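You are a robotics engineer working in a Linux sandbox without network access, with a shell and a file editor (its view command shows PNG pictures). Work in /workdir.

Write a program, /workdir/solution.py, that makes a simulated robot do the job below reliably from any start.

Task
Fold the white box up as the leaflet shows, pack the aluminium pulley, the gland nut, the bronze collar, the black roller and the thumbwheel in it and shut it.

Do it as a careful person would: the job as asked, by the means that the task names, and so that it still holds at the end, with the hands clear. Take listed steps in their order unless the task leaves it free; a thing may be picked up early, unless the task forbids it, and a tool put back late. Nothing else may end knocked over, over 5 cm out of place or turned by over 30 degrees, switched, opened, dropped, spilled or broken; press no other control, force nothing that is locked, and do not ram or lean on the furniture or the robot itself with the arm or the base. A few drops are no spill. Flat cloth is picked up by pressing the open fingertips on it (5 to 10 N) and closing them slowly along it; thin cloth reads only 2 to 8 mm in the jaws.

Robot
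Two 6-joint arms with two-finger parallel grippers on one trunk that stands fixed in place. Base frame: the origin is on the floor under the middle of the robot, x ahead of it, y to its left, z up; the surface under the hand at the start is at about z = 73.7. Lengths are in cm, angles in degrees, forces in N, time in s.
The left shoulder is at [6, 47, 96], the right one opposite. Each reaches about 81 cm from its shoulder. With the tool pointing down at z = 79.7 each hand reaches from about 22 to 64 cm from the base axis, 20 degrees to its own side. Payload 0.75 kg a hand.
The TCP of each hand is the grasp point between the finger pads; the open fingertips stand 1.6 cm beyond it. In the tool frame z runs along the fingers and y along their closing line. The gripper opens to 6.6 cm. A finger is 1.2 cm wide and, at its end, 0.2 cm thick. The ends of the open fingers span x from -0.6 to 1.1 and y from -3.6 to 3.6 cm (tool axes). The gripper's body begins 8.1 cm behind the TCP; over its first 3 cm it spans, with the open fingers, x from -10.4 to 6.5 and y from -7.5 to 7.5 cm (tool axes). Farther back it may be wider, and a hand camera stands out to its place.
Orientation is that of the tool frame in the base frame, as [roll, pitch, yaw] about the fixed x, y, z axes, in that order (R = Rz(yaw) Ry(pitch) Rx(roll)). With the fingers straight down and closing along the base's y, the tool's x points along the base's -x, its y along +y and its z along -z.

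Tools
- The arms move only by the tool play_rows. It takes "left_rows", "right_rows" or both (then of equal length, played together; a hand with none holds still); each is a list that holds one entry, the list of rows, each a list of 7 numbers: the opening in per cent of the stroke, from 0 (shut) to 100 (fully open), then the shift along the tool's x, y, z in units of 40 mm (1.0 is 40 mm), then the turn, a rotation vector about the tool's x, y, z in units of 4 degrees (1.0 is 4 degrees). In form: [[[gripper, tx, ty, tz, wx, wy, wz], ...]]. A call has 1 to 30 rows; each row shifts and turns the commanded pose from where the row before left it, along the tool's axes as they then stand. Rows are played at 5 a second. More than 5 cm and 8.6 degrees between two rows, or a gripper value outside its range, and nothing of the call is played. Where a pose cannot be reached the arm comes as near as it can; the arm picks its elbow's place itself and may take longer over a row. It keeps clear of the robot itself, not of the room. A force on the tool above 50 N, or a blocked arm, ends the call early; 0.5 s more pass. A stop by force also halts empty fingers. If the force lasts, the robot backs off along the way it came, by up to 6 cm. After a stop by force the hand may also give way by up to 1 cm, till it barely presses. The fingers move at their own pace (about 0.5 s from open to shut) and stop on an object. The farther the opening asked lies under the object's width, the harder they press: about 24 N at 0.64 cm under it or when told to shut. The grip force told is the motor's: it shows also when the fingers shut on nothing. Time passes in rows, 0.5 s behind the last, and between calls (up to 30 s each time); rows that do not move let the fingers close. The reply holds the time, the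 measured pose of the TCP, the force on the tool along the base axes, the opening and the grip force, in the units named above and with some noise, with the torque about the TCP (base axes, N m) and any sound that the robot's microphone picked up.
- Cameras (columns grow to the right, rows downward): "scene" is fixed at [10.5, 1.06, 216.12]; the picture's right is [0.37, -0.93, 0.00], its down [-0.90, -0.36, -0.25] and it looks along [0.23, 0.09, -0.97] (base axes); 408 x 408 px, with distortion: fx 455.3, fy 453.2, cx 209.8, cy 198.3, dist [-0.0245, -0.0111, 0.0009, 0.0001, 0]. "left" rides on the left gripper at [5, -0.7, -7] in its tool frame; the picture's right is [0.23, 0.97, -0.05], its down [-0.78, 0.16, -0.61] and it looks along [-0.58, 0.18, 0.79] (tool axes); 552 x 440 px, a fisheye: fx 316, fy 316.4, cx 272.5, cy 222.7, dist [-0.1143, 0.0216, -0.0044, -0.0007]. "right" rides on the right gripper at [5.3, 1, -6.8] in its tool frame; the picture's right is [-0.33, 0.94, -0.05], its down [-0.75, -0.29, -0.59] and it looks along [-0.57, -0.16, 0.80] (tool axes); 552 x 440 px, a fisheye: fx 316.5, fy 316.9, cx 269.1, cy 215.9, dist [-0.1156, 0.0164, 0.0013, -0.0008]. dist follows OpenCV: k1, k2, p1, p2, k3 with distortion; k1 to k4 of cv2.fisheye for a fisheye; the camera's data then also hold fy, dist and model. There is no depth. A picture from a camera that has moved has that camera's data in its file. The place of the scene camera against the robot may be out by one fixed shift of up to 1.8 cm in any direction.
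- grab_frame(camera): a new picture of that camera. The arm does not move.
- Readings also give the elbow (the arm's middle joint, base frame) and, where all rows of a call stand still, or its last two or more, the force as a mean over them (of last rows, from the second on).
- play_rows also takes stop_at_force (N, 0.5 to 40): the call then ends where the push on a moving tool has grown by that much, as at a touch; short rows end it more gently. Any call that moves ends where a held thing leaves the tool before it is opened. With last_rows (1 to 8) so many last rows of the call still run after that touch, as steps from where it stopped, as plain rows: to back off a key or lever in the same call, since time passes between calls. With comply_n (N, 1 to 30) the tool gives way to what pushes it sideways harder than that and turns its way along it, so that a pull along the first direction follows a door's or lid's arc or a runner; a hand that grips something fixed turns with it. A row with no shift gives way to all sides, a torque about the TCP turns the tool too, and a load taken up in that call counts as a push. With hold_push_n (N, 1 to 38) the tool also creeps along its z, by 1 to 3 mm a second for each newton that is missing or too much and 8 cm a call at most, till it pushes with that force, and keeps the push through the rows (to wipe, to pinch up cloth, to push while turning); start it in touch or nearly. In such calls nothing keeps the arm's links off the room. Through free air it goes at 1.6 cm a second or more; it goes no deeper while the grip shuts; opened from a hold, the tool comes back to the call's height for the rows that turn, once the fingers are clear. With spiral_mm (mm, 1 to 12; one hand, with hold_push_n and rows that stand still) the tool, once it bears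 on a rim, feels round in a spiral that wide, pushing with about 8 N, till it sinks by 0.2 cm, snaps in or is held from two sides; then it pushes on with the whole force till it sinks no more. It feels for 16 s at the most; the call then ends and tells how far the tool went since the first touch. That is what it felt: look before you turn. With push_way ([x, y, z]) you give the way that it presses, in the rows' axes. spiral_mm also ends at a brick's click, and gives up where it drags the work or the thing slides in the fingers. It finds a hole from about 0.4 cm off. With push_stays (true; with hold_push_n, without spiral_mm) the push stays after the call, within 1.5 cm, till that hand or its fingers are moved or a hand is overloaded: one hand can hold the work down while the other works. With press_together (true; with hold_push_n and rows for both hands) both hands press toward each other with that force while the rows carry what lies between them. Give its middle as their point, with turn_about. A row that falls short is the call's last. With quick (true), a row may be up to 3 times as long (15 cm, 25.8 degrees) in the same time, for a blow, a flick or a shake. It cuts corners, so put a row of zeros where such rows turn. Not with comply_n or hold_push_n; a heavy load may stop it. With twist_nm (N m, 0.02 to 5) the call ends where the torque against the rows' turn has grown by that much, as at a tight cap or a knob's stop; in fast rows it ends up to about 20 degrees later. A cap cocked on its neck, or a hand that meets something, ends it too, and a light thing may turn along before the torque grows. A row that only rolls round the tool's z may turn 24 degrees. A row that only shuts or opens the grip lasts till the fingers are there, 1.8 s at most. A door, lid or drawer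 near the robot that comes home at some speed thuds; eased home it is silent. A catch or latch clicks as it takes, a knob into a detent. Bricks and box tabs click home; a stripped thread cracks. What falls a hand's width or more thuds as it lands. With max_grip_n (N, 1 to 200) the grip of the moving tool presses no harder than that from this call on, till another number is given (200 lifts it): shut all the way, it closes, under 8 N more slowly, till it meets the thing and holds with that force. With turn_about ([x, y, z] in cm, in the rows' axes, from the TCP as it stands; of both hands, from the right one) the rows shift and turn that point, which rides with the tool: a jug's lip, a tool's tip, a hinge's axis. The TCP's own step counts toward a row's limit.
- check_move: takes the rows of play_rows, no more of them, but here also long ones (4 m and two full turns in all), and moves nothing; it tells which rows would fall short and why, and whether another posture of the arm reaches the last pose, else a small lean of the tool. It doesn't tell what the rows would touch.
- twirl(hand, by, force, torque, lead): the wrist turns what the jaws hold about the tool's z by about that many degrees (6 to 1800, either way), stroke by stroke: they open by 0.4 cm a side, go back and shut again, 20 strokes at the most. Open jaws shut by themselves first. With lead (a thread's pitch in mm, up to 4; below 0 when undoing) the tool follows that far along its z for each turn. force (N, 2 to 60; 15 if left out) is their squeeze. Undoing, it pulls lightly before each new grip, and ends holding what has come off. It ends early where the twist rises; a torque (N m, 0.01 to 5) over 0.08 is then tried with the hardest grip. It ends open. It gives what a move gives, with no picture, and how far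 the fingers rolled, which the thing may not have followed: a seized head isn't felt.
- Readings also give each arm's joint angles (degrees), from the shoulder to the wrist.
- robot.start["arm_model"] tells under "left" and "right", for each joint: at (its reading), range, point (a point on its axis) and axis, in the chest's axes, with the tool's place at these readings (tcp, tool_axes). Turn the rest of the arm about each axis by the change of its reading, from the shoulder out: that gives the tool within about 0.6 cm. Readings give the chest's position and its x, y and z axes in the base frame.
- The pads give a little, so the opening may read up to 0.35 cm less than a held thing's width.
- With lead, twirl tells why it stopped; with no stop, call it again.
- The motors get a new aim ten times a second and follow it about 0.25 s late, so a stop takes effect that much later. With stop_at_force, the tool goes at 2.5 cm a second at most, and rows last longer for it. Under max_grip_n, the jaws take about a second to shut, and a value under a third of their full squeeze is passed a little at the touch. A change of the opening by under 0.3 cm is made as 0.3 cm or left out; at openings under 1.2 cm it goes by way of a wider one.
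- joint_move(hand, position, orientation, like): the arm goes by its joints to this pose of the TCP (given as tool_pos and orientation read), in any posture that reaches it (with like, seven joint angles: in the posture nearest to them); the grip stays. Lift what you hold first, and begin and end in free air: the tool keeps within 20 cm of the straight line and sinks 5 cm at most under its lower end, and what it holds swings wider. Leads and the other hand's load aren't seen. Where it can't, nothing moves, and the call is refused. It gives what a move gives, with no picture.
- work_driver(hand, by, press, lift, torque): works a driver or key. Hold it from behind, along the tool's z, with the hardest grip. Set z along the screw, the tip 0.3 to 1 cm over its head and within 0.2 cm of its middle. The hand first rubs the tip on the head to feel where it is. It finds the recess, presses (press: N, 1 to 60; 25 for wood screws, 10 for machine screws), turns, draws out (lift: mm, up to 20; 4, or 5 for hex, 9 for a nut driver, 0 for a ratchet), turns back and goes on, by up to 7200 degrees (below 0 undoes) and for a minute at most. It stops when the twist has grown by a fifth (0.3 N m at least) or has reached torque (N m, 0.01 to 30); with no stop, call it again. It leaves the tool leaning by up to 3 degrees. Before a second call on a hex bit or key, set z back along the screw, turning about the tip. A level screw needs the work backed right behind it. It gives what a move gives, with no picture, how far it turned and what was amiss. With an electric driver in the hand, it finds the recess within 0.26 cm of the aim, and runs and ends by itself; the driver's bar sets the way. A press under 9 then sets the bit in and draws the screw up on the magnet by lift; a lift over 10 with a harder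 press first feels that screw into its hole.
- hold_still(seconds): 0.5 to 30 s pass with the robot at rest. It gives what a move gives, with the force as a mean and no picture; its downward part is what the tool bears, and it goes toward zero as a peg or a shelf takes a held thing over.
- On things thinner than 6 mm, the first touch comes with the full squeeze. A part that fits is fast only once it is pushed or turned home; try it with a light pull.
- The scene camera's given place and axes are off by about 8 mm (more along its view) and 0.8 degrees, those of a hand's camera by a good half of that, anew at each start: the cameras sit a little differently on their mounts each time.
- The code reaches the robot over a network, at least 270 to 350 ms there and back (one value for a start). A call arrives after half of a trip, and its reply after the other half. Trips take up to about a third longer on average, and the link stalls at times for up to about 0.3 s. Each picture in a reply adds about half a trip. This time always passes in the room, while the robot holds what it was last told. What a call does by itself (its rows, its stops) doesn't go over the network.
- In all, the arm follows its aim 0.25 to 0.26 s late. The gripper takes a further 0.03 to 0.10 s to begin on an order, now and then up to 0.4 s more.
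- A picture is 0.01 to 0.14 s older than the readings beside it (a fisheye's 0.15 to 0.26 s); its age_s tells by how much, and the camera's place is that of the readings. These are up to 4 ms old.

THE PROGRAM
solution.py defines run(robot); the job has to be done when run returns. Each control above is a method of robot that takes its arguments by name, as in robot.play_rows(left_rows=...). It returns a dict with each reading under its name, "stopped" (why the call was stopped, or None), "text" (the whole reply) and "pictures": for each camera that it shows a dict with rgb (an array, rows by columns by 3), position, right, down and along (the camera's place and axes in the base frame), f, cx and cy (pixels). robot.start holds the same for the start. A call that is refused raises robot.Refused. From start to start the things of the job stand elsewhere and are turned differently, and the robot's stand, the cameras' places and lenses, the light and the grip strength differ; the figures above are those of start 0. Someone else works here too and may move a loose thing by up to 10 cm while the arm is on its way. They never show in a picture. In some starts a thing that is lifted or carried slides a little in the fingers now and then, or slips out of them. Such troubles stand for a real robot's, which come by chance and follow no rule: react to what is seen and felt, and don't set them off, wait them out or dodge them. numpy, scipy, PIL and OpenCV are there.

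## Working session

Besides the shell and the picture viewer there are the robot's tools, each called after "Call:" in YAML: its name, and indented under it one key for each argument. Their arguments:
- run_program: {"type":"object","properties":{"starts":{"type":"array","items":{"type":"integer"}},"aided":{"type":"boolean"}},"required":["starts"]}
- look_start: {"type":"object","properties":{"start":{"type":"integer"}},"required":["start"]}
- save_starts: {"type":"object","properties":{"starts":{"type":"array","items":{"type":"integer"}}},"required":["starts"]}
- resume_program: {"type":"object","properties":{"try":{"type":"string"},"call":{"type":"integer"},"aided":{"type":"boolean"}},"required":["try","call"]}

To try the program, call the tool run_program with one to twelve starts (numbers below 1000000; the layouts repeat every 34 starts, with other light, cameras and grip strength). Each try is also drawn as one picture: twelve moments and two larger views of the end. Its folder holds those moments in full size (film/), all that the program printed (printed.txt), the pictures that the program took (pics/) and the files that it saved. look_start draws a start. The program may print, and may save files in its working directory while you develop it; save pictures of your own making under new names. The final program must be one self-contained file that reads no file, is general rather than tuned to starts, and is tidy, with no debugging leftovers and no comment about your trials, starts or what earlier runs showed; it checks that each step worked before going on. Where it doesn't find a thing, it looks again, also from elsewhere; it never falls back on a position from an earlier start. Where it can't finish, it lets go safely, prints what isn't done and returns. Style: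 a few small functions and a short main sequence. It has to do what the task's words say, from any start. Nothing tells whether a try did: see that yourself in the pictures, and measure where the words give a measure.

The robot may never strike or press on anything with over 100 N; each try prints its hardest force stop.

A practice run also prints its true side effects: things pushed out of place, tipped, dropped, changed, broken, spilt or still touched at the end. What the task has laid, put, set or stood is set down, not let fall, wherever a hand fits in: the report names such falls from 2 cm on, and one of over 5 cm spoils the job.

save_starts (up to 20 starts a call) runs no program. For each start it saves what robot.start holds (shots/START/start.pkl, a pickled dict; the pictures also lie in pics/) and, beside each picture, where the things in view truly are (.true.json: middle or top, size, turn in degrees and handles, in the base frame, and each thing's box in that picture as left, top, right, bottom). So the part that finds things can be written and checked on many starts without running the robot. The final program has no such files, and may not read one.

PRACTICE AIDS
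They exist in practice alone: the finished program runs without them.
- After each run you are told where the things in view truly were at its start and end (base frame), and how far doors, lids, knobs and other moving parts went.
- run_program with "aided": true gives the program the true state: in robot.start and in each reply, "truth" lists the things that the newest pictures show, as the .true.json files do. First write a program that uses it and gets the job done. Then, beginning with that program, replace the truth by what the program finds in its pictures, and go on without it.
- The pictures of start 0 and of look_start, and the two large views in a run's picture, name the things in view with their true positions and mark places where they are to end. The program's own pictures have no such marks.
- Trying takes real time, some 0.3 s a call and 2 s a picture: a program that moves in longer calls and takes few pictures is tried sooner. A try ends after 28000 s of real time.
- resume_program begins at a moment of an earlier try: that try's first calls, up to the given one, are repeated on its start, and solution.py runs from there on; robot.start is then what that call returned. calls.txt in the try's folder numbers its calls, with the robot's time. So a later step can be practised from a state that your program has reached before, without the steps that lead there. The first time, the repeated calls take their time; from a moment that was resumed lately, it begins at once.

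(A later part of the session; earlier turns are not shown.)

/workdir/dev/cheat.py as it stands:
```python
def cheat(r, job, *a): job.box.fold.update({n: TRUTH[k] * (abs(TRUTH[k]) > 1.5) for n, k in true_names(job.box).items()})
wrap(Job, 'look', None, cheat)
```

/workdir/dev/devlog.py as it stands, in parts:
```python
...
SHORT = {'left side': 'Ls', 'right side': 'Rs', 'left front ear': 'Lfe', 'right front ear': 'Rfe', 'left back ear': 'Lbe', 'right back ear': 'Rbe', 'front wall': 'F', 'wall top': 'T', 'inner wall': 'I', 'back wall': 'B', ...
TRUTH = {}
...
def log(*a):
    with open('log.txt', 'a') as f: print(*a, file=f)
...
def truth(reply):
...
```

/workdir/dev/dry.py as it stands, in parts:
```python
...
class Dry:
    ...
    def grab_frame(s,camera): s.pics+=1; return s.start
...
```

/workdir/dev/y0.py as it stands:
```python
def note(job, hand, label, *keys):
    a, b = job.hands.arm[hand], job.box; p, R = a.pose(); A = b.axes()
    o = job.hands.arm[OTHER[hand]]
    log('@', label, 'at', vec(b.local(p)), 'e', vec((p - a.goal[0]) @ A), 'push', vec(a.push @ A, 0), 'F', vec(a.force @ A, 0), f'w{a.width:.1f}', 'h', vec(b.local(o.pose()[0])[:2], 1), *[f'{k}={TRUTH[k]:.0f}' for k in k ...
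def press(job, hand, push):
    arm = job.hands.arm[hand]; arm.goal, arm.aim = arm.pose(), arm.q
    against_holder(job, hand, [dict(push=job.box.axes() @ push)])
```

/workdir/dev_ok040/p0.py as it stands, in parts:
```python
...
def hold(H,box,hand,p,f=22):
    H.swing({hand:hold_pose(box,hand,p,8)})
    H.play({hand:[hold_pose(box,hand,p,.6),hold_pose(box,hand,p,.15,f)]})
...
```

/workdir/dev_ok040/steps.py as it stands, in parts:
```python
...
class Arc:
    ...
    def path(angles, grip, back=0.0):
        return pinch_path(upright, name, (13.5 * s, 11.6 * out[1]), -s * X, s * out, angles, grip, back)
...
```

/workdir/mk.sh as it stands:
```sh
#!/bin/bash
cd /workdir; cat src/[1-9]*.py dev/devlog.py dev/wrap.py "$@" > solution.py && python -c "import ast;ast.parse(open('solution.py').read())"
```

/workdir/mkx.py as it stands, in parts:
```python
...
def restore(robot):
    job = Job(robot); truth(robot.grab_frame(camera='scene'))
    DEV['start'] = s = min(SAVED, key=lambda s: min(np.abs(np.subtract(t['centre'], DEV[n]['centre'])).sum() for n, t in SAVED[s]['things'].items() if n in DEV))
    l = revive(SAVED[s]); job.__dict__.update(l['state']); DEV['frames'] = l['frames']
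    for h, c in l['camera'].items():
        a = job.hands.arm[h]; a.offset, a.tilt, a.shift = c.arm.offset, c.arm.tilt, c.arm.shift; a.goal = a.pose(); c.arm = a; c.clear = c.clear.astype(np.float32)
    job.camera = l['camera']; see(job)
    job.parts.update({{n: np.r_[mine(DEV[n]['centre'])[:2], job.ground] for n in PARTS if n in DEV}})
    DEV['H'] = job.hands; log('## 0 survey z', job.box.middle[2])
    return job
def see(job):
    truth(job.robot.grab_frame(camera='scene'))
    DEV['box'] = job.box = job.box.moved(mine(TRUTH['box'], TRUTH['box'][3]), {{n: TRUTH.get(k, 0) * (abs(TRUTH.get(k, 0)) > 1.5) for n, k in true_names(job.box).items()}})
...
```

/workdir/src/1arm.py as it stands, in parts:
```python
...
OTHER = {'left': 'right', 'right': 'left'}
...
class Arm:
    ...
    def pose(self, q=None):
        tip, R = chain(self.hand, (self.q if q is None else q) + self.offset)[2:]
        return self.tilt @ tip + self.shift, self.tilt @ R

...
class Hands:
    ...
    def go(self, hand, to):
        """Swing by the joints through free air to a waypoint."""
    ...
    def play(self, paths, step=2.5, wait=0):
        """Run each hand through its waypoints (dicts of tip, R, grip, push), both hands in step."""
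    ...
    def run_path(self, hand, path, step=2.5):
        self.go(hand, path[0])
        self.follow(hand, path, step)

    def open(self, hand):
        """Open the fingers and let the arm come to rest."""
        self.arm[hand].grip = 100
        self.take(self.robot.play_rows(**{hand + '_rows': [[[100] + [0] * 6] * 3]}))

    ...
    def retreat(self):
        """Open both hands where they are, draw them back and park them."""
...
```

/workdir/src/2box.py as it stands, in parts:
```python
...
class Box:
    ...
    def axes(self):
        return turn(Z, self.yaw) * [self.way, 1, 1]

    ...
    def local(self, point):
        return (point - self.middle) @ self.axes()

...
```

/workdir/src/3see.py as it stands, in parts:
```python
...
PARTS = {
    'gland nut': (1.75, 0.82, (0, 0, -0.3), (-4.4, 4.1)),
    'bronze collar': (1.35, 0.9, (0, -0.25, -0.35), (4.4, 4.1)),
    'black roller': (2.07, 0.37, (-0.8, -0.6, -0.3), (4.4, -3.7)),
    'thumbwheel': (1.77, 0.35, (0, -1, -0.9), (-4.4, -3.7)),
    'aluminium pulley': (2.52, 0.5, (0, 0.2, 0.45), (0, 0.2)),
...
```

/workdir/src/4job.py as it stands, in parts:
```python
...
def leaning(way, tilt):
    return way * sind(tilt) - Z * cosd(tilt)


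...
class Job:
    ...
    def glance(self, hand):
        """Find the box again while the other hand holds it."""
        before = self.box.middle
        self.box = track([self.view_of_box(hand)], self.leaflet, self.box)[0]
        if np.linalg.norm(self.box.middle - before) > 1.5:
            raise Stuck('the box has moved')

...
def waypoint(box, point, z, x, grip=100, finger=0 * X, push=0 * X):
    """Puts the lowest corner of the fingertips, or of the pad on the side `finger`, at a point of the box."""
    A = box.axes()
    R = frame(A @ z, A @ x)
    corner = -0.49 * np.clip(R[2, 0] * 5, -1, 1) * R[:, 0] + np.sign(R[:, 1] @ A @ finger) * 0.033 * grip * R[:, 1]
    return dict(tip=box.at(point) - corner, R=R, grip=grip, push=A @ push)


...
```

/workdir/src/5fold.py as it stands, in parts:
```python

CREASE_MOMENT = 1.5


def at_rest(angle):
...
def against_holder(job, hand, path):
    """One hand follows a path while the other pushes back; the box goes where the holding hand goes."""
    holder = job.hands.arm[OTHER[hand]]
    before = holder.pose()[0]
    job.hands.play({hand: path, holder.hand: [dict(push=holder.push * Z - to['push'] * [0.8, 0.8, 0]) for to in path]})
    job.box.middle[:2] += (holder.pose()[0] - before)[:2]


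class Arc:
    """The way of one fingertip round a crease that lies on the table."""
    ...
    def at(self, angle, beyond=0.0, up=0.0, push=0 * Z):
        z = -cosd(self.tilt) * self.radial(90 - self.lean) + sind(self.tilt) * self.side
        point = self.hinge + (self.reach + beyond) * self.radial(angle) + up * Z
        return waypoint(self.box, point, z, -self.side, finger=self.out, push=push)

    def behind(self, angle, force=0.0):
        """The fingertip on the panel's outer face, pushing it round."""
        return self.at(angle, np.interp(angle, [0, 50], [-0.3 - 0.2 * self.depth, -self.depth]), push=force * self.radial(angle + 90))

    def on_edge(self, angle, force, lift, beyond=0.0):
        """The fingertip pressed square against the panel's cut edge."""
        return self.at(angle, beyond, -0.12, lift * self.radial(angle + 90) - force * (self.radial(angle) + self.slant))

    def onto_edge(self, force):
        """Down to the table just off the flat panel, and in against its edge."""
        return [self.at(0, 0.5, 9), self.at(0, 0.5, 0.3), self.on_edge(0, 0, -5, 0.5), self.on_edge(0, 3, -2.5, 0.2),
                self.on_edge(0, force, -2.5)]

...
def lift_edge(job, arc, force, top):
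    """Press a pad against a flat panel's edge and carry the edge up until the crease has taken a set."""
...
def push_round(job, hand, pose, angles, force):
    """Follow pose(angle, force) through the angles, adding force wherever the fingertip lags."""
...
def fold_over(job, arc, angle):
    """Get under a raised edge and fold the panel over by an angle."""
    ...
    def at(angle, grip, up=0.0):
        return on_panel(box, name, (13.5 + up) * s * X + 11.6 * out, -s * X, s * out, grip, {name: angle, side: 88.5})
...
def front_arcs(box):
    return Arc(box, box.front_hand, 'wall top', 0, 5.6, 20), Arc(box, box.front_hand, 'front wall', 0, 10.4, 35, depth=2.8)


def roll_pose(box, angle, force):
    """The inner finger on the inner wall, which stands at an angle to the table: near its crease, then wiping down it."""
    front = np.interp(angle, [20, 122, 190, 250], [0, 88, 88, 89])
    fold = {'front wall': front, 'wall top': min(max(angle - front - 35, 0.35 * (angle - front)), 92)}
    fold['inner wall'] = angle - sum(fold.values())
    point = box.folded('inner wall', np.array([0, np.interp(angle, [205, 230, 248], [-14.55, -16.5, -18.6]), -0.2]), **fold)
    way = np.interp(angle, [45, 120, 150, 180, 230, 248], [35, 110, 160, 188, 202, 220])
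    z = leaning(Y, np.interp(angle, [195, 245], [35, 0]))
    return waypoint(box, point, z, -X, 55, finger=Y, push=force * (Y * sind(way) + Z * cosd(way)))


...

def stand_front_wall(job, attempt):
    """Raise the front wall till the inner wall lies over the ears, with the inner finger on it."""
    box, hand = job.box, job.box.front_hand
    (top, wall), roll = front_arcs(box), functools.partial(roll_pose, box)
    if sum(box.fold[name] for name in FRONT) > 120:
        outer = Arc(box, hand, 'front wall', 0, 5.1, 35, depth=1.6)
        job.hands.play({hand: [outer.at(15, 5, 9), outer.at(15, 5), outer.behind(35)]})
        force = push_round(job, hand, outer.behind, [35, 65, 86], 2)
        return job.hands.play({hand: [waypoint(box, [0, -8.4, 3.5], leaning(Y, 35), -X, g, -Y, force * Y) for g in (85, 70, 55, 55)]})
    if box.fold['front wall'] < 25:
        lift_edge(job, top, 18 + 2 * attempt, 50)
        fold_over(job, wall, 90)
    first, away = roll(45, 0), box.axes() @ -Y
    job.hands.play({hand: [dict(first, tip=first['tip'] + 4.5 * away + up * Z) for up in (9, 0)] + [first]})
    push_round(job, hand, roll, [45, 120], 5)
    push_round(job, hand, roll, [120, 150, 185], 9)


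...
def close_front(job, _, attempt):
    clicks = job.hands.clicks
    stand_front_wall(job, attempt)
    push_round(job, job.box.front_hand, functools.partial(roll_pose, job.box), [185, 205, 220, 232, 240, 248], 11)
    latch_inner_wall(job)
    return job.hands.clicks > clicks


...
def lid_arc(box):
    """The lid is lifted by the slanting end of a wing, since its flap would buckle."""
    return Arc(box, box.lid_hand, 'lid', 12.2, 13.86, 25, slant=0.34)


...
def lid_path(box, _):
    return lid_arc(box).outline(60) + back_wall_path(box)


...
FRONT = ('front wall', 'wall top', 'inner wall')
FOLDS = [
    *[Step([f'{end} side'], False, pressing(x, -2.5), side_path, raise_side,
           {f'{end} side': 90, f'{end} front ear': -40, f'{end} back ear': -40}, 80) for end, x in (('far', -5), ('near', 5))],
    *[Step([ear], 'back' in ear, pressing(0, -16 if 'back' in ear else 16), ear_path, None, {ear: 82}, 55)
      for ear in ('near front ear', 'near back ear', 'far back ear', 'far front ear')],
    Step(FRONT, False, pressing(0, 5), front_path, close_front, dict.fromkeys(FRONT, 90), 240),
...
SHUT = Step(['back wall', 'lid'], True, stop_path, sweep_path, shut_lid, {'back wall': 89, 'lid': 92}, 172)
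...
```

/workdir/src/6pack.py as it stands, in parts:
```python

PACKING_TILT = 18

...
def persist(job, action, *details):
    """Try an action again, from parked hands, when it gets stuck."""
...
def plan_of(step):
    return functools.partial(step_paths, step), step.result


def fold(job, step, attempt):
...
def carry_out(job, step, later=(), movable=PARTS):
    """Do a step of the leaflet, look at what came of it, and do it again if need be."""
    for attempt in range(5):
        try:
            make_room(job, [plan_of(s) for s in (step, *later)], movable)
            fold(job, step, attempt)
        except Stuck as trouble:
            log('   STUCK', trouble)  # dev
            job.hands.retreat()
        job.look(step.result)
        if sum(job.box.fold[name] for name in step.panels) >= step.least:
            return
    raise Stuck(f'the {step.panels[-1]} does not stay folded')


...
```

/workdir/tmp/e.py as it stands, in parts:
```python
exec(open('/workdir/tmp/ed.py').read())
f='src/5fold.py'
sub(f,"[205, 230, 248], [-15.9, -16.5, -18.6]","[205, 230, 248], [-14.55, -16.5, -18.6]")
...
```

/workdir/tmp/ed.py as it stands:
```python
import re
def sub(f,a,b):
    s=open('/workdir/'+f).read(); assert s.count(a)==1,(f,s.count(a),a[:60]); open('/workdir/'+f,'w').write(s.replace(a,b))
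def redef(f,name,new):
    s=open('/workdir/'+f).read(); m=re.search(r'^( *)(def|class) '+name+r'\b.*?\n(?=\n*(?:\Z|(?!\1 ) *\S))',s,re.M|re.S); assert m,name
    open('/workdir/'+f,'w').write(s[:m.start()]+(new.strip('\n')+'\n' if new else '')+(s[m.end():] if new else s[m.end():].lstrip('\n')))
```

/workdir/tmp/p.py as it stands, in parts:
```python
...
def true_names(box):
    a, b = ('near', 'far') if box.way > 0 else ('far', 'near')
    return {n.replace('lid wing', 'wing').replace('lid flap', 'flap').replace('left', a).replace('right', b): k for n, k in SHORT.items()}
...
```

```bash
cd /workdir && cp -r src bak/src_ctx7 && cat > tmp/e1.py <<'EOF'
from ed import *
f='src/5fold.py'
redef(f,'roll_pose','''
def roll_pose(box, angle, force):
    """The inner finger on the inner wall, at an angle from the upright round the place where the wall's top will be."""
    radius = np.interp(angle, [-115, -90, -65, -35, 0, 105, 132, 152], [6.6, 3.9, 2.3, 1.5, 1.3, 1.3, 2.85, 4.85])
    way = np.interp(angle, [-115, -65, 0, 56, 73, 132, 152], [35, 75, 105, 153, 188, 202, 220])
    z = leaning(Y, np.interp(angle, [90, 150], [35, 0]))
    return waypoint(box, WALL_TOP - radius * leaning(-Y, angle), z, -X, 55, finger=Y, push=-force * leaning(-Y, way))
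''')
sub(f,"CREASE_MOMENT = 1.5\n","CREASE_MOMENT = 1.5\nWALL_TOP = np.array([0, -8.15, 5.1])\n")
redef(f,'stand_front_wall','''
def roll_wall_top(job):
    """Work the fingertip round the wall's narrow top, with more force wherever it makes little headway."""
    box, hand = job.box, job.box.front_hand
    force, angle = 8, -90
    for _ in range(15):
        tip, R = job.hands.arm[hand].pose()
        _, y, z = box.local(tip + 1.8 * R[:, 1] * np.sign(R[:, 1] @ box.axes() @ Y)) - WALL_TOP
        before, angle = angle, np.degrees(np.arctan2(y, z))
        if angle > 105:
            return
        force = min(force + 3.5 * (angle - before < 10), 30)
        against_holder(job, hand, [roll_pose(box, angle + 8, force)])


def stand_front_wall(job, attempt):
    """Raise the front wall till the inner wall hangs over the ears, with the inner finger on it."""
    box, hand = job.box, job.box.front_hand
    (top, wall), roll = front_arcs(box), functools.partial(roll_pose, box)
    if sum(box.fold[name] for name in FRONT) > 120:
        outer = Arc(box, hand, 'front wall', 0, 5.1, 35, depth=1.6)
        job.hands.play({hand: [outer.at(15, 5, 9), outer.at(15, 5), outer.behind(35)]})
        force = push_round(job, hand, outer.behind, [35, 65, 86], 2)
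        return job.hands.play({hand: [waypoint(box, [0, -8.4, 3.5], leaning(Y, 35), -X, g, -Y, force * Y) for g in (85, 70, 55, 55)]})
    if box.fold['front wall'] < 25:
        lift_edge(job, top, 20 + attempt, 50)
        fold_over(job, wall, 90)
    first, away = roll(-115, 0), box.axes() @ -Y
    job.hands.play({hand: [dict(first, tip=first['tip'] + 4.5 * away + up * Z) for up in (9, 0)] + [first]})
    push_round(job, hand, roll, [-115, 0], 5)
    roll_wall_top(job)
''')
sub(f,"[185, 205, 220, 232, 240, 248], 11)","[115, 132, 141, 146, 149, 152], 11)")
sub('mkx.py',"def see(job):\n    truth(job.robot.grab_frame(camera='scene'))","def see(job):\n    truth(job.robot.grab_frame(camera='scene')); job.hands.open('left')")
EOF
cd tmp && python e1.py && cd .. && cat > dev/y4.py <<'EOF'
def experiment(job):
    first = next(i for i, s in enumerate(FOLDS + [SHUT]) if sum(job.box.fold[n] for n in s.panels) < s.least)
    try:
        for i, step in list(enumerate(FOLDS))[first:]:
            carry_out(job, step, FOLDS[i + 1:] + [SHUT])
        persist(job, make_room, [(packing_paths, {}), plan_of(SHUT)])
        for name in PARTS:
            persist(job, pack, name)
        carry_out(job, SHUT, movable=())
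    except Stuck as trouble:
        job.hands.retreat()
        print(f'Not done: {trouble}.')
EOF
sed -i 's/for attempt in range(5):/for attempt in range(ATTEMPTS):/; s/^PACKING_TILT = 18/PACKING_TILT = 18\nATTEMPTS = 5/' src/6pack.py; echo "ATTEMPTS = 2" >> dev/y4.py
python mkx.py dev/y4.py 3 5 12 14 && (time python dev/dry.py 5 14 9 2>&1 | tail -20)
```

```text
Traceback (most recent call last):
  File "/workdir/dev/dry.py", line 3, in <module>
    LAY={s:fake(s) for s in (list(map(int,sys.argv[1:])) or STARTS)}
           ~~~~^^^
  File "<string>", line 29, in fake
  File "<string>", line 19, in loadcal
  File "<string>", line 7, in load
FileNotFoundError: [Errno 2] No such file or directory: 'runs/041_start5/views.pkl'
real	0m0.499s
user	0m0.604s
sys	0m0.049s
```

```bash
cd /workdir && (time python dev/dry.py 2>&1 | tail -30 | cut -c1-260)
```

```text
   grip room [2. 2. 2. 2. 2. 2.] ['right']
### 462 STEP far front ear
## 462 slide [35.5 -1.7 2.1] room 2.2
   grip room [2. 2. 2. 2. 2. 2.] ['left']
### 529 STEP front wall
   STUCK the front wall has not come up
   swing left [35 3 74] [34 7 83] box/leaf/other [0.4 19.9 43.0] [0 0 5]
### 616 STEP back wall
## 616 slide [33.7 1.3 2.3] room 2.2
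   grip room [2. 2. 2. 2. 2. 2.] ['right']
### 706 STEP far wing
## 706 slide [35.3 0.1 -3.7] room 1.7
   grip room [2. 2. 2. 2. 2. 2.] ['right']
### 780 STEP near wing
## 780 slide [42.0 -10.9 5.9] room 2.1
   grip room [2. 2. 2. 2. 2. 2.] ['right']
### 857 STEP flap
## 857 slide [37.9 -2.9 -2.0] room 2.2
   grip room [2. 2. 2. 2. 2. 2.] ['right']
## 932 slide [34.0 1.0 1.5] room 2.2
   grip room [2. 2. 2. 2. 2. 2.] ['right']
## 963 move gland nut left [23 44 74] [28 44 74] tilt 10
## 984 move gland nut left [28 44 74] [29 5 75] tilt 18
## 1021 move bronze collar right [36 -38 74] [38 5 75] tilt 18
## 1058 move black roller right [58 -32 74] [38 -2 75] tilt 18
## 1091 move thumbwheel right [50 -34 74] [30 -3 75] tilt 18
## 1127 move aluminium pulley left [52 48 74] [34 1 75] tilt 18
### 1160 STEP back wall
### 1217 END
calls 548 pics 97
real	2m38.606s
user	2m35.124s
sys	0m2.457s
```

Call:
resume_program:
  try: "044_start5"
  call: 287
  aided: true

```text
start 5: the program ran to its end; ended at 1248 s after 300 calls; force stops 0; side effects: none; picture: runs/050_start5/film.png
truly, at the start (base frame, cm): white box middle [44.8, 9.7, 73.8], turned 41.0 degrees; aluminium pulley middle [44.2, -32.3, 74.6], turned -116.0 degrees; white box inside top [44.7, 9.8, 74.0], turned 41.0 degrees; gland nut middle [61.1, 39.1, 74.6], turned 17.0 degrees; bronze collar middle [34.8, -21.5, 74.7], turned -132.0 degrees; black roller middle [53.9, 30.7, 74.6], turned -44.0 degrees; thumbwheel middle [62.3, -18.6, 74.5], turned 67.0 degrees; white box right back ear middle [47.3, 26.1, 73.8], turned to 0.0 degrees (shut 90.0, open 0.0); white box right lid wing middle [39.6, 33.4, 73.8], turned to 0.0 degrees (shut 90.0, open 0.0); white box back wall middle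 [37.7, 17.8, 73.8], turned to -0.0 degrees (shut 90.0, open 0.0); white box lid middle [31.0, 25.4, 73.8], turned to -0.0 degrees (shut 90.0, open 0.0); white box right side middle [54.4, 18.1, 73.8], turned to 0.0 degrees (shut 90.0, open 0.0); white box lid flap middle [24.6, 32.8, 73.8], turned to 0.0 degrees (shut 90.0, open 0.0); white box left front ear middle [42.4, -6.7, 73.8], turned to -0.0 degrees (shut 90.0, open 0.0); white box left side middle [35.3, 1.3, 73.8], turned to 0.0 degrees (shut 90.0, open 0.0); white box left back ear middle [28.2, 9.3, 73.8], turned to 0.0 degrees (shut 90.0, open 0.0)
truly, at the end (base frame, cm): white box middle [32.4, -0.4, 73.8], turned 9.0 degrees; aluminium pulley middle [44.2, -32.3, 74.6], turned -116.0 degrees; white box inside top [32.3, -0.2, 74.0], turned 9.0 degrees; gland nut middle [61.1, 39.1, 74.6], turned 17.0 degrees; bronze collar middle [33.8, -38.3, 74.7], turned -169.0 degrees; black roller middle [54.0, 45.7, 74.6], turned -27.0 degrees; thumbwheel middle [62.3, -18.6, 74.5], turned 67.0 degrees; white box lid flap middle [27.4, 29.9, 73.8], turned to 0.1 degrees (shut 90.0, open 0.0); white box lid middle [29.0, 20.3, 73.8], turned to -0.0 degrees (shut 90.0, open 0.0); white box right lid wing middle [40.5, 22.5, 73.8], turned to 0.4 degrees (shut 90.0, open 0.0); white box left lid wing middle [17.4, 18.7, 73.8], turned to -1.0 degrees (shut 90.0, open 0.0); white box wall top middle [33.6, -8.1, 78.9], turned to 89.2 degrees (shut 90.0, open 0.0)
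truly, parts that move: white box right back ear turns from 90 (shut) to 0 (open) degrees: 0 at the start, 0 to 158.6 on the way, 89.4 at the end; white box right lid wing turns from 90 (shut) to 0 (open) degrees: 0 at the start, 0 to 0.6 on the way, 0.4 at the end; white box back wall turns from 90 (shut) to 0 (open) degrees: -0 at the start, -3.4 to 0.2 on the way, -0 at the end; white box lid turns from 90 (shut) to 0 (open) degrees: -0 at the start, -0 to 2.6 on the way, -0 at the end; white box right side turns from 90 (shut) to 0 (open) degrees: 0 at the start, 0 to 92 on the way, 89.9 at the end; white box lid flap turns from 90 (shut) to 0 (open) degrees: 0 at the start, 0 to 0.1 on the way, 0.1 at the end; white box left front ear turns from 90 (shut) to 0 (open) degrees: -0 at the start, -0 to 160.3 on the way, 89.6 at the end; white box left side turns from 90 (shut) to 0 (open) degrees: 0 at the start, 0 to 92 on the way, 89.6 at the end
Not done: the lid does not stay folded.
```

```bash
cd /workdir && cut -c1-200 runs/050_start5/log.txt | grep -v '^[0-9]* *$' | sed -n 1,140p | awk '/STEP back wall/{p=1} p||/##|click|STUCK/' | head -70
```

```text
## 0 survey z 73.84651605551709
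### 601 STEP far side
## 601 slide [35.3 -3.1 0.5] room 2.2
## 628 look p4 box[35.5 -1.9 2.2] err[-0.8 0.0 -1.4] Ls=0/86 Rs=0/88 Rfe=0/85 Lbe=0/85 Rbe=0/85 cpu0.2 
## 638 glance p5 box[35.8 -1.9 4.3] err[-0.3 0.0 -0.0] Rs=88/88 cpu0.1 
## 682 look p7 box[34.6 -2.6 -0.8] err[-0.2 0.1 -0.5] Ls=151/86 Rs=90/91 cpu2.1 
### 682 STEP near side
## 682 slide [41.9 -2.0 9.4] room 2.2
## 710 look p9 box[41.8 -2.1 9.4] err[-0.0 0.0 -0.2] Ls=82/86 cpu0.2 
## 719 glance p10 box[41.8 -2.2 9.4] err[-0.2 0.0 -0.2] Ls=86/86 cpu0.1 
## 756 look p12 box[43.1 -2.3 11.9] err[-0.0 -0.1 -0.3] Ls=77/86 cpu1.6 
### 756 STEP near front ear
## 767 glance p13 box[43.0 -2.3 12.1] err[-0.2 0.0 -0.1] Lfe=85/85 cpu0.1 
## 804 look p15 box[43.2 -2.4 12.1] err[-0.0 -0.1 -0.2] Ls=77/86 Lfe=90/89 cpu0.7 
### 804 STEP near back ear
## 814 glance p16 box[43.2 -2.4 12.1] err[-0.0 -0.1 -0.3] Lbe=80/80 cpu0.1 
## 854 look p18 box[43.2 -2.4 11.9] err[-0.1 0.0 -0.3] Ls=78/86 Lbe=90/88 cpu0.7 
### 854 STEP far back ear
## 854 slide [39.9 0.6 18.8] room 2.2
## 880 look p20 box[40.0 0.6 18.5] err[-0.2 -0.0 -0.2] Ls=79/86 Rbe=84/84 cpu0.3 
## 890 glance p21 box[40.0 0.6 18.5] err[-0.1 -0.0 0.0] Rbe=84/84 cpu0.1 
## 930 look p23 box[40.0 0.6 18.5] err[-0.1 -0.0 -0.1] Rbe=90/90 cpu0.7 
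### 930 STEP far front ear
## 930 slide [35.7 -3.8 10.3] room 2.2
## 956 look p25 box[35.8 -3.8 10.8] err[-0.1 0.0 0.0] Rfe=85/85 cpu0.2 
## 965 glance p26 box[35.8 -3.8 10.8] err[-0.1 0.0 -0.1] Rfe=85/85 cpu0.1 
## 1004 look p28 box[35.9 -3.8 11.0] err[-0.2 0.0 0.1] Rfe=88/88 cpu0.7 
### 1004 STEP front wall
## 1014 glance p29 box[35.9 -3.9 10.8] err[-0.2 0.1 0.0] F=0/0 T=-0/-0 I=0/0 cpu0.1 
```

```bash
cd /workdir && cut -c1-170 runs/050_start5/log.txt | grep -v '^[0-9]* *$' | awk '/STEP front wall/{p=1} p' | awk '/STEP back wall/{p=1} p||/##|click|STUCK/' | head -50
```

```text
### 1004 STEP front wall
## 1014 glance p29 box[35.9 -3.9 10.8] err[-0.2 0.1 0.0] F=0/0 T=-0/-0 I=0/0 cpu0.1 
1081 r[-0.4 -7.8 5.2] e[-0.35 -0.40 -3.78] F[-2 -3 -2] w6.6 I=90 T=89 F=89 box=(35.9,-4.2,73.8,9.9,0)  heard: click, click heard=click, click
## 1102 look p31 box[35.9 -4.1 10.8] err[-0.1 -0.0 0.2] F=88/89 T=106/89 I=90/90 cpu1.3 
### 1102 STEP back wall
## 1102 slide [33.0 0.7 10.8] room 2.0
   grip room [2. 2. 2. 2. 2. 2.] ['right']
1106 r[10.1 -3.6 12.8] e[-0.01 -0.10 0.70] F[-12 -9 0] w6.6  
1110 r[10.2 -3.5 3.1] e[0.08 0.06 -0.04] F[2 0 3] w0.2 box=(36.1,-4.3,73.8,10.6,0) 
1113 r[8.3 1.6 3.3] e[0.09 -0.06 0.18] F[-11 -13 2] w0.2 box=(33.2,0.4,74.0,10.7,0) 
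1116 r[8.2 1.9 12.3] e[0.00 0.18 0.19] F[2 1 -5] w6.6 box=(33.2,0.4,73.8,10.7,0) 
## 1132 look p33 box[33.1 0.4 10.8] err[-0.2 -0.1 -0.4] B=-0/-0 Lid=0/0 cpu0.3 
1134 r[-0.0 -2.2 10.7] e[-0.01 -0.13 0.52] F[-7 -8 1] w6.6 box=(33.2,0.4,73.8,10.8,0) 
1138 r[-0.2 -2.3 0.1] e[-0.16 -0.31 -0.18] F[-1 -4 28] w6.5  
## 1142 glance p34 box[33.2 0.5 11.2] err[-0.1 -0.0 -0.0] B=-0/-0 Lid=0/0 cpu0.1 
1144 l[12.4 24.3 11.9] e[0.29 -0.23 0.49] F[2 -2 3] w6.6  
1147 l[12.2 24.7 1.3] e[-0.06 0.10 0.06] F[-5 -0 7] w6.5  
1148 l[12.2 24.3 1.3] e[-0.03 0.15 0.01] F[-10 13 9] w6.6  
1154 l[12.2 23.3 9.1] e[-0.00 -0.06 0.11] F[1 -1 4] w6.6 r[-0.3 -2.1 0.1] e[-0.10 -0.06 -0.18] F[-2 -3 24] w6.5 Rw=1 box=(33.3,0.6,73.8,10.6,0) 
1161 l[0.0 29.3 1.9] e[-1.73 8.85 -13.75] F[-4 4 3] w6.6  
1167 l[0.1 20.2 15.6] e[0.13 -0.05 -0.05] F[5 -7 -1] w0.0  
   STUCK the left hand holds nothing
1171 l[-1.1 23.3 24.2] e[-0.18 -0.13 -0.51] F[-0 -0 -6] w6.5  
1173 l[3.2 43.4 29.8] e[0.01 -0.14 -0.31] F[-0 -1 -6] w6.5  
1174 r[-1.5 -5.0 9.3] e[0.00 0.35 -0.32] F[6 8 -4] w6.6 box=(32.8,0.0,73.8,9.9,0) Rbe=89 
1176 r[-13.5 -42.7 30.3] e[0.31 0.20 0.17] F[5 2 2] w6.6 Lw=-1 box=(32.8,-0.0,73.8,9.9,0) 
## 1189 look p36 box[32.8 0.0 10.8] err[-0.1 -0.1 0.4] B=5/-0 Lid=-5/0 cpu1.5 
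1193 r[-0.0 -2.1 10.7] e[0.01 -0.10 0.49] F[-7 -7 1] w6.6 box=(32.8,0.0,73.8,9.9,0) 
1196 r[-0.1 -2.3 0.2] e[-0.08 -0.29 -0.17] F[0 0 26] w6.5  
## 1200 glance p37 box[32.9 0.1 10.8] err[-0.0 0.0 0.4] B=-0/-0 Lid=0/0 cpu0.1 
1203 l[12.4 24.3 11.7] e[0.20 -0.25 0.35] F[5 -3 1] w6.5 box=(32.8,0.0,73.8,10.0,0) 
1205 l[12.3 24.7 1.3] e[0.04 0.11 0.06] F[-4 2 16] w6.5  
1207 l[12.2 24.2 1.4] e[-0.02 0.04 0.02] F[-6 14 9] w6.6 Rw=0 
1213 l[12.2 23.4 9.1] e[-0.01 0.02 0.08] F[2 -2 4] w6.5 r[-0.2 -2.1 0.1] e[-0.04 0.04 -0.18] F[1 2 22] w6.5 box=(32.9,0.3,73.8,9.6,0) 
1220 l[0.1 29.3 1.8] e[-1.63 8.90 -13.82] F[-4 3 6] w6.5 box=(32.9,0.3,73.8,9.8,0) 
1226 l[0.1 20.2 15.7] e[0.08 -0.08 0.04] F[5 -7 0] w0.0 box=(32.9,0.3,73.8,9.6,0) 
   STUCK the left hand holds nothing
1230 l[-1.2 23.3 24.4] e[-0.23 -0.11 -0.44] F[-0 -1 -6] w6.6  
1232 l[3.3 43.5 29.8] e[0.00 -0.16 -0.31] F[-1 -1 -5] w6.6  
1233 r[-1.4 -5.2 9.3] e[0.05 0.35 -0.30] F[6 9 -3] w6.6 box=(32.4,-0.4,73.8,9.1,0) 
1235 r[-12.8 -42.7 30.3] e[0.29 0.16 0.18] F[6 2 3] w6.6 box=(32.4,-0.4,73.8,9.2,0) 
## 1248 look p39 box[31.2 -0.5 8.4] err[-1.3 -0.2 -1.2] Ls=98/90 Rs=77/90 B=16/-0 Lid=-18/-0 cpu1.4 
### 1248 END
```

```bash
cd /workdir && grep -n -i -B1 -A14 'def raise_lid\|def lift_lid\|def back_wall' dev_ok040/*.py | cut -c1-200 | head -50; awk '$0~/ 113[0-3]\./' runs/050_start5/calls.txt | cut -c1-100; head -3 runs/050_start5/calls.txt
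```

```text
dev_ok040/lid.py-49-
dev_ok040/lid.py:50:def raise_lid(job):
dev_ok040/lid.py-51-    box, hand = job.box, job.box.lid_hand
dev_ok040/lid.py-52-    log('== lid')
dev_ok040/lid.py-53-    carry(job, lambda b: [lid_arc(b).at(0, 1, 10)] + lid_path(b))
dev_ok040/lid.py-54-    lift_edge(job, lid_arc(box), 9, 35)
dev_ok040/lid.py-55-    slowly(job, hand, lid_path(box), 4)
dev_ok040/lid.py-56-    job.hands.park(hand)
dev_ok040/lid.py-57-    job.see()
dev_ok040/lid.py-58-
dev_ok040/lid.py-59-
dev_ok040/lid.py-60-def wing_path(box, name):
dev_ok040/lid.py-61-    """Take a wing by its faces, roll it round its crease, hold it there and let it go at rest."""
dev_ok040/lid.py-62-    out = PANELS[name][2]
dev_ok040/lid.py-63-
dev_ok040/lid.py-64-    def at(angle, grip, up=0.0):
537 1132.0 s joint_move
1 0.2 s grab_frame
2 0.8 s grab_frame
3 2.9 s joint_move
```

```bash
cd /workdir && python - <<'EOF'
import sys; sys.path.insert(0,'tmp')
from ed import *
sub('mkx.py',"    job.camera = l['camera']; see(job)\n","    job.camera = l['camera']\n    for step in FOLDS[:FIRST]: TRUTH.update({{true_names(job.box)[n]: a for n, a in step.result.items()}})\n    see(job)\n")
sub('dev/y4.py',"    first = next(i for i, s in enumerate(FOLDS + [SHUT]) if sum(job.box.fold[n] for n in s.panels) < s.least)\n","    first = FIRST\n")
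EOF
(cat dev/y0.py; cat <<'EOF'
FIRST = 7
def experiment(job):
    hands = job.hands; hand = job.box.lid_hand; step = FOLDS[7]; arm = hands.arm[hand]
    hands.run_path(OTHER[hand], step.hold(job.box, OTHER[hand]))
    job.glance(hand); box = job.box
    hands.go(hand, lid_path(box, 0)[0])
    for arc, force, name in ((lid_arc(box), 13, 'wing'), (Arc(box, hand, 'lid', 12.2, 13.86, 35, slant=0.34), 18, 'wing18'), (Arc(box, hand, 'lid', 0, 19.54, 25), 9, 'flap')):
        lift = 0.8 * arc.moment / arc.reach
        against_holder(job, hand, arc.onto_edge(0)[:3]); note(job, hand, name)
        arc.hinge[2] += np.clip(arm.pose()[0][2] - arm.goal[0][2], -0.5, 0.1)
        against_holder(job, hand, arc.onto_edge(0.55 * force)[3:])
        against_holder(job, hand, [arc.on_edge(0, force, -2.5)]); note(job, hand, name, 'B', 'Lid', 'Rw', 'Fl')
        for a in (1, 2, 4, 7, 12, 20, 30, 45, 60):
            against_holder(job, hand, [arc.on_edge(a, force, lift * min(a / 10, 1))]); note(job, hand, a, 'B', 'Lid', 'Rw', 'Fl')
            if a > 3 and TRUTH['Lid'] + TRUTH['B'] < 0.5: break
        against_holder(job, hand, [arc.at(a, 0.2), arc.at(a, 1.3), arc.at(0, 7, 16)]); note(job, hand, 'end', 'B', 'Lid', 'Rw', 'Fl')
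        if TRUTH['Lid'] > 5: break
EOF
) > dev/y5.py; python mkx.py dev/y5.py 5
```

```text
(no output)
```

Call:
resume_program:
  try: "050_start5"
  call: 536
  aided: true

```text
start 5: the program ran to its end; ended at 1193 s after 42 calls; force stops 0; side effects: sample box is still touched; picture: runs/051_start5/film.png
truly, at the start (base frame, cm): white box middle [44.8, 9.7, 73.8], turned 41.0 degrees; aluminium pulley middle [44.2, -32.3, 74.6], turned -116.0 degrees; white box inside top [44.7, 9.8, 74.0], turned 41.0 degrees; gland nut middle [61.1, 39.1, 74.6], turned 17.0 degrees; bronze collar middle [34.8, -21.5, 74.7], turned -132.0 degrees; black roller middle [53.9, 30.7, 74.6], turned -44.0 degrees; thumbwheel middle [62.3, -18.6, 74.5], turned 67.0 degrees; white box right back ear middle [47.3, 26.1, 73.8], turned to 0.0 degrees (shut 90.0, open 0.0); white box right lid wing middle [39.6, 33.4, 73.8], turned to 0.0 degrees (shut 90.0, open 0.0); white box back wall middle [37.7, 17.8, 73.8], turned to -0.0 degrees (shut 90.0, open 0.0); white box lid middle [31.0, 25.4, 73.8], turned to -0.0 degrees (shut 90.0, open 0.0); white box right side middle [54.4, 18.1, 73.8], turned to 0.0 degrees (shut 90.0, open 0.0); white box lid flap middle [24.6, 32.8, 73.8], turned to 0.0 degrees (shut 90.0, open 0.0); white box left front ear middle [42.4, -6.7, 73.8], turned to -0.0 degrees (shut 90.0, open 0.0); white box left side middle [35.3, 1.3, 73.8], turned to 0.0 degrees (shut 90.0, open 0.0); white box left back ear middle [28.2, 9.3, 73.8], turned to 0.0 degrees (shut 90.0, open 0.0)
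truly, at the end (base frame, cm): white box middle [33.2, 0.6, 73.8], turned 11.0 degrees; aluminium pulley middle [44.2, -32.3, 74.6], turned -116.0 degrees; white box inside top [33.2, 0.8, 74.0], turned 11.0 degrees; gland nut middle [61.1, 39.1, 74.6], turned 17.0 degrees; bronze collar middle [33.8, -38.3, 74.7], turned -169.0 degrees; black roller middle [54.0, 45.7, 74.6], turned -27.0 degrees; thumbwheel middle [62.3, -18.6, 74.5], turned 67.0 degrees; white box inner wall middle [34.6, -6.8, 76.4], turned to 90.0 degrees (shut 90.0, open 0.0); white box front wall middle [34.7, -7.5, 76.4], turned to 89.4 degrees (shut 90.0, open 0.0); white box wall top middle [34.7, -7.1, 78.9], turned to 89.2 degrees (shut 90.0, open 0.0); white box right side middle [43.2, 2.4, 76.4], turned to 89.9 degrees (shut 90.0, open 0.0); white box left side middle [23.2, -1.3, 76.4], turned to 89.6 degrees (shut 90.0, open 0.0); white box right back ear middle [39.0, 9.6, 76.4], turned to 89.4 degrees (shut 90.0, open 0.0); white box left back ear middle [24.6, 7.0, 76.4], turned to 88.4 degrees (shut 90.0, open 0.0); white box back wall middle [31.3, 11.1, 73.8], turned to 0.0 degrees (shut 90.0, open 0.0); white box lid flap middle [27.6, 30.8, 73.8], turned to 0.6 degrees (shut 90.0, open 0.0)
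truly, parts that move: white box right back ear turns from 90 (shut) to 0 (open) degrees: 0 at the start, 0 to 158.6 on the way, 89.4 at the end; white box right lid wing turns from 90 (shut) to 0 (open) degrees: 0 at the start, 0 to 0.6 on the way, 0.4 at the end; white box back wall turns from 90 (shut) to 0 (open) degrees: -0 at the start, -3.4 to 0.8 on the way, 0 at the end; white box lid turns from 90 (shut) to 0 (open) degrees: -0 at the start, -0 to 7 on the way, 0 at the end; white box right side turns from 90 (shut) to 0 (open) degrees: 0 at the start, 0 to 92 on the way, 89.9 at the end; white box lid flap turns from 90 (shut) to 0 (open) degrees: 0 at the start, 0 to 2.1 on the way, 0.6 at the end; white box left front ear turns from 90 (shut) to 0 (open) degrees: -0 at the start, -0 to 160.3 on the way, 89.6 at the end; white box left side turns from 90 (shut) to 0 (open) degrees: 0 at the start, 0 to 92 on the way, 89.6 at the end
```

```bash
cd /workdir && grep '^@\|CRASH' -A0 runs/051_start5/log.txt | grep -v '^--' | cut -c1-170
```

```text
@ wing at [12.14 24.79 1.33] e [-0.06 0.16 0.06] push [0 -0 -5] F [-3 3 13] w6.6 h [0.0 -2.3]
@ wing at [12.12 24.15 1.34] e [-0.08 0.03 0.00] push [-4 -13 -2] F [-2 16 9] w6.6 h [0.0 -2.3] B=0 Lid=-0 Rw=0 Fl=0
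@ 1 at [12.12 24.10 1.47] e [-0.08 -0.02 -0.10] push [-4 -13 -0] F [6 13 -7] w6.6 h [0.0 -2.3] B=0 Lid=0 Rw=0 Fl=0
@ 2 at [12.10 24.11 1.64] e [-0.11 -0.01 -0.18] push [-4 -13 -0] F [10 11 -8] w6.6 h [0.0 -2.3] B=0 Lid=0 Rw=0 Fl=0
@ 4 at [12.11 24.11 2.13] e [-0.09 0.01 -0.17] push [-4 -13 -0] F [4 14 -8] w6.6 h [0.0 -2.3] B=0 Lid=2 Rw=0 Fl=0
@ 7 at [12.11 24.08 2.81] e [-0.09 0.05 -0.21] push [-4 -13 -0] F [3 15 -7] w6.6 h [0.0 -2.3] B=0 Lid=4 Rw=0 Fl=0
@ 12 at [12.12 23.91 4.07] e [-0.08 0.09 -0.15] push [-4 -13 -1] F [2 15 -5] w6.6 h [0.0 -2.3] B=0 Lid=7 Rw=0 Fl=0
@ 20 at [10.27 21.08 6.06] e [-1.92 -2.16 -0.01] push [-4 -13 -3] F [-2 -0 -6] w6.6 h [0.0 -2.3] B=0 Lid=0 Rw=1 Fl=0
@ end at [12.27 31.07 17.43] e [0.09 -0.04 -0.02] push [0 0 0] F [-1 -1 -6] w6.6 h [0.0 -2.3] B=0 Lid=0 Rw=1 Fl=0
@ wing18 at [12.21 25.03 1.84] e [0.03 0.09 0.07] push [0 -0 -5] F [-6 8 18] w6.6 h [0.0 -2.3]
@ wing18 at [12.14 24.41 1.89] e [-0.07 -0.01 0.04] push [-6 -18 -2] F [4 19 4] w6.6 h [0.0 -2.3] B=0 Lid=-0 Rw=0 Fl=-0
@ 1 at [12.12 24.40 2.03] e [-0.08 -0.02 -0.06] push [-6 -18 -0] F [14 14 -6] w6.6 h [0.0 -2.3] B=0 Lid=0 Rw=0 Fl=-0
@ 2 at [12.12 24.39 2.23] e [-0.08 -0.02 -0.10] push [-6 -18 -0] F [12 15 -9] w6.6 h [0.0 -2.3] B=0 Lid=1 Rw=0 Fl=-0
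@ 4 at [12.11 24.36 2.70] e [-0.09 -0.02 -0.11] push [-6 -18 -1] F [12 14 -8] w6.6 h [0.0 -2.3] B=0 Lid=2 Rw=0 Fl=-0
@ 7 at [12.10 24.30 3.38] e [-0.10 -0.01 -0.15] push [-6 -18 -1] F [12 15 -7] w6.6 h [0.0 -2.3] B=1 Lid=2 Rw=0 Fl=-0
@ 12 at [12.09 24.13 4.63] e [-0.11 0.01 -0.10] push [-6 -18 -2] F [4 20 -6] w6.6 h [0.0 -2.3] B=1 Lid=2 Rw=0 Fl=0
@ 20 at [9.24 20.55 6.81] e [-2.93 -2.91 0.23] push [-6 -17 -5] F [-2 -1 -6] w6.6 h [0.0 -2.3] B=1 Lid=-0 Rw=0 Fl=0
@ 30 at [9.35 20.11 8.73] e [-2.84 -2.41 -0.05] push [-6 -16 -8] F [-0 0 -6] w6.6 h [0.0 -2.3] B=0 Lid=-0 Rw=0 Fl=0
@ end at [12.13 31.34 18.00] e [-0.07 -0.09 0.04] push [0 0 0] F [-1 -2 -6] w6.6 h [0.0 -2.3] B=0 Lid=-0 Rw=0 Fl=0
@ flap at [-0.28 30.47 1.39] e [-0.27 0.16 0.11] push [0 -0 -5] F [-8 9 26] w6.5 h [0.0 -2.3]
@ flap at [-0.18 30.39 1.37] e [-0.19 0.58 -0.00] push [0 -9 -2] F [-11 26 24] w6.6 h [0.0 -2.3] B=0 Lid=-0 Rw=0 Fl=0
@ 1 at [-0.15 29.67 1.63] e [-0.17 -0.14 -0.08] push [-0 -9 -0] F [-0 9 -5] w6.6 h [0.0 -2.3] B=0 Lid=0 Rw=0 Fl=-0
@ 2 at [-0.12 29.69 1.94] e [-0.12 -0.12 -0.12] push [-0 -9 -0] F [5 6 -7] w6.6 h [0.0 -2.3] B=0 Lid=1 Rw=0 Fl=0
@ 4 at [-0.15 29.65 2.63] e [-0.14 -0.11 -0.11] push [-0 -9 -0] F [1 6 -7] w6.6 h [0.0 -2.3] B=0 Lid=2 Rw=0 Fl=0
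@ 7 at [-0.12 29.57 3.67] e [-0.12 -0.10 -0.08] push [-0 -9 -0] F [-1 9 -6] w6.6 h [0.0 -2.3] B=0 Lid=3 Rw=0 Fl=2
@ 12 at [-0.09 29.34 5.33] e [-0.09 -0.04 -0.11] push [-0 -9 -1] F [-2 9 -5] w6.6 h [0.0 -2.3] B=0 Lid=6 Rw=0 Fl=2
@ 20 at [-0.07 27.90 8.23] e [-0.07 -0.72 0.17] push [-0 -9 -2] F [-1 1 -5] w6.6 h [0.0 -2.3] B=0 Lid=0 Rw=0 Fl=1
@ end at [0.03 36.90 17.48] e [0.05 0.09 -0.02] push [0 0 0] F [-2 -2 -5] w6.6 h [0.0 -2.3] B=0 Lid=0 Rw=0 Fl=1
```

```bash
cd /workdir && grep -o '^[0-9]* \|box=([^)]*)' runs/051_start5/log.txt | tr '\n' ' ' | cut -c1-1500
```

```text
1133  box=(33.2,0.4,73.8,10.7,0) 1136  box=(33.2,0.4,73.8,10.8,0) 1140  1146  box=(33.2,0.4,73.8,10.7,0) 1148  1150  1151  1152  1154  1155  1156  1157  1158  box=(33.2,0.4,73.8,10.5,0) 1161  box=(33.2,0.5,73.8,10.6,0) 1164  1166  box=(33.2,0.5,73.8,10.5,0) 1167  1168  1169  1170  1171  box=(33.2,0.5,73.8,10.6,0) 1172  box=(33.2,0.5,73.8,10.5,0) 1173  box=(33.2,0.6,73.8,10.5,0) 1174  box=(33.2,0.6,73.8,10.6,0) 1178  1181  box=(33.2,0.6,73.8,10.5,0) 1182  1183  1185  box=(33.2,0.6,73.8,10.6,0) 1186  box=(33.2,0.6,73.8,10.5,0) 1187  1188  box=(33.2,0.6,73.8,10.6,0) 1189  1190  1193  box=(33.2,0.6,73.8,10.5,0) 
```

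```bash
cd /workdir && (cat dev/y0.py; cat <<'EOF'
FIRST = 7
def zs(job):
    log('@   ', *[f"{SHORT.get(t['name'][10:], t['name'][6:])}:{t['centre'][2]}/{t.get('pivot', [0, 0, ''])[2]}/{t.get('now', t.get('tilt'))}" for t in job.hands.reply['truth'] if t['name'][10:] in ('', 'back wall', 'lid', 'lid flap', 'right lid wing', 'front wall', 'right side', 'left side')])
def experiment(job):
    hands = job.hands; hand = job.box.lid_hand; step = FOLDS[7]; arm = hands.arm[hand]
    hands.run_path(OTHER[hand], step.hold(job.box, OTHER[hand]))
    job.glance(hand); box = job.box
    hands.go(hand, lid_path(box, 0)[0])
    for arc, force, name in ((lid_arc(box), 13, 'wing'),):
        lift = 0.8 * arc.moment / arc.reach
        against_holder(job, hand, arc.onto_edge(0)[:3]); note(job, hand, name); zs(job)
        arc.hinge[2] += np.clip(arm.pose()[0][2] - arm.goal[0][2], -0.5, 0.1)
        against_holder(job, hand, arc.onto_edge(0.55 * force)[3:])
        against_holder(job, hand, [arc.on_edge(0, force, -2.5)])
        for a in (4, 8, 12, 14, 16, 18):
            against_holder(job, hand, [arc.on_edge(a, force, lift * min(a / 10, 1))]); note(job, hand, a); zs(job)
EOF
) > dev/y5.py; python mkx.py dev/y5.py 5
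```

```text
(no output)
```

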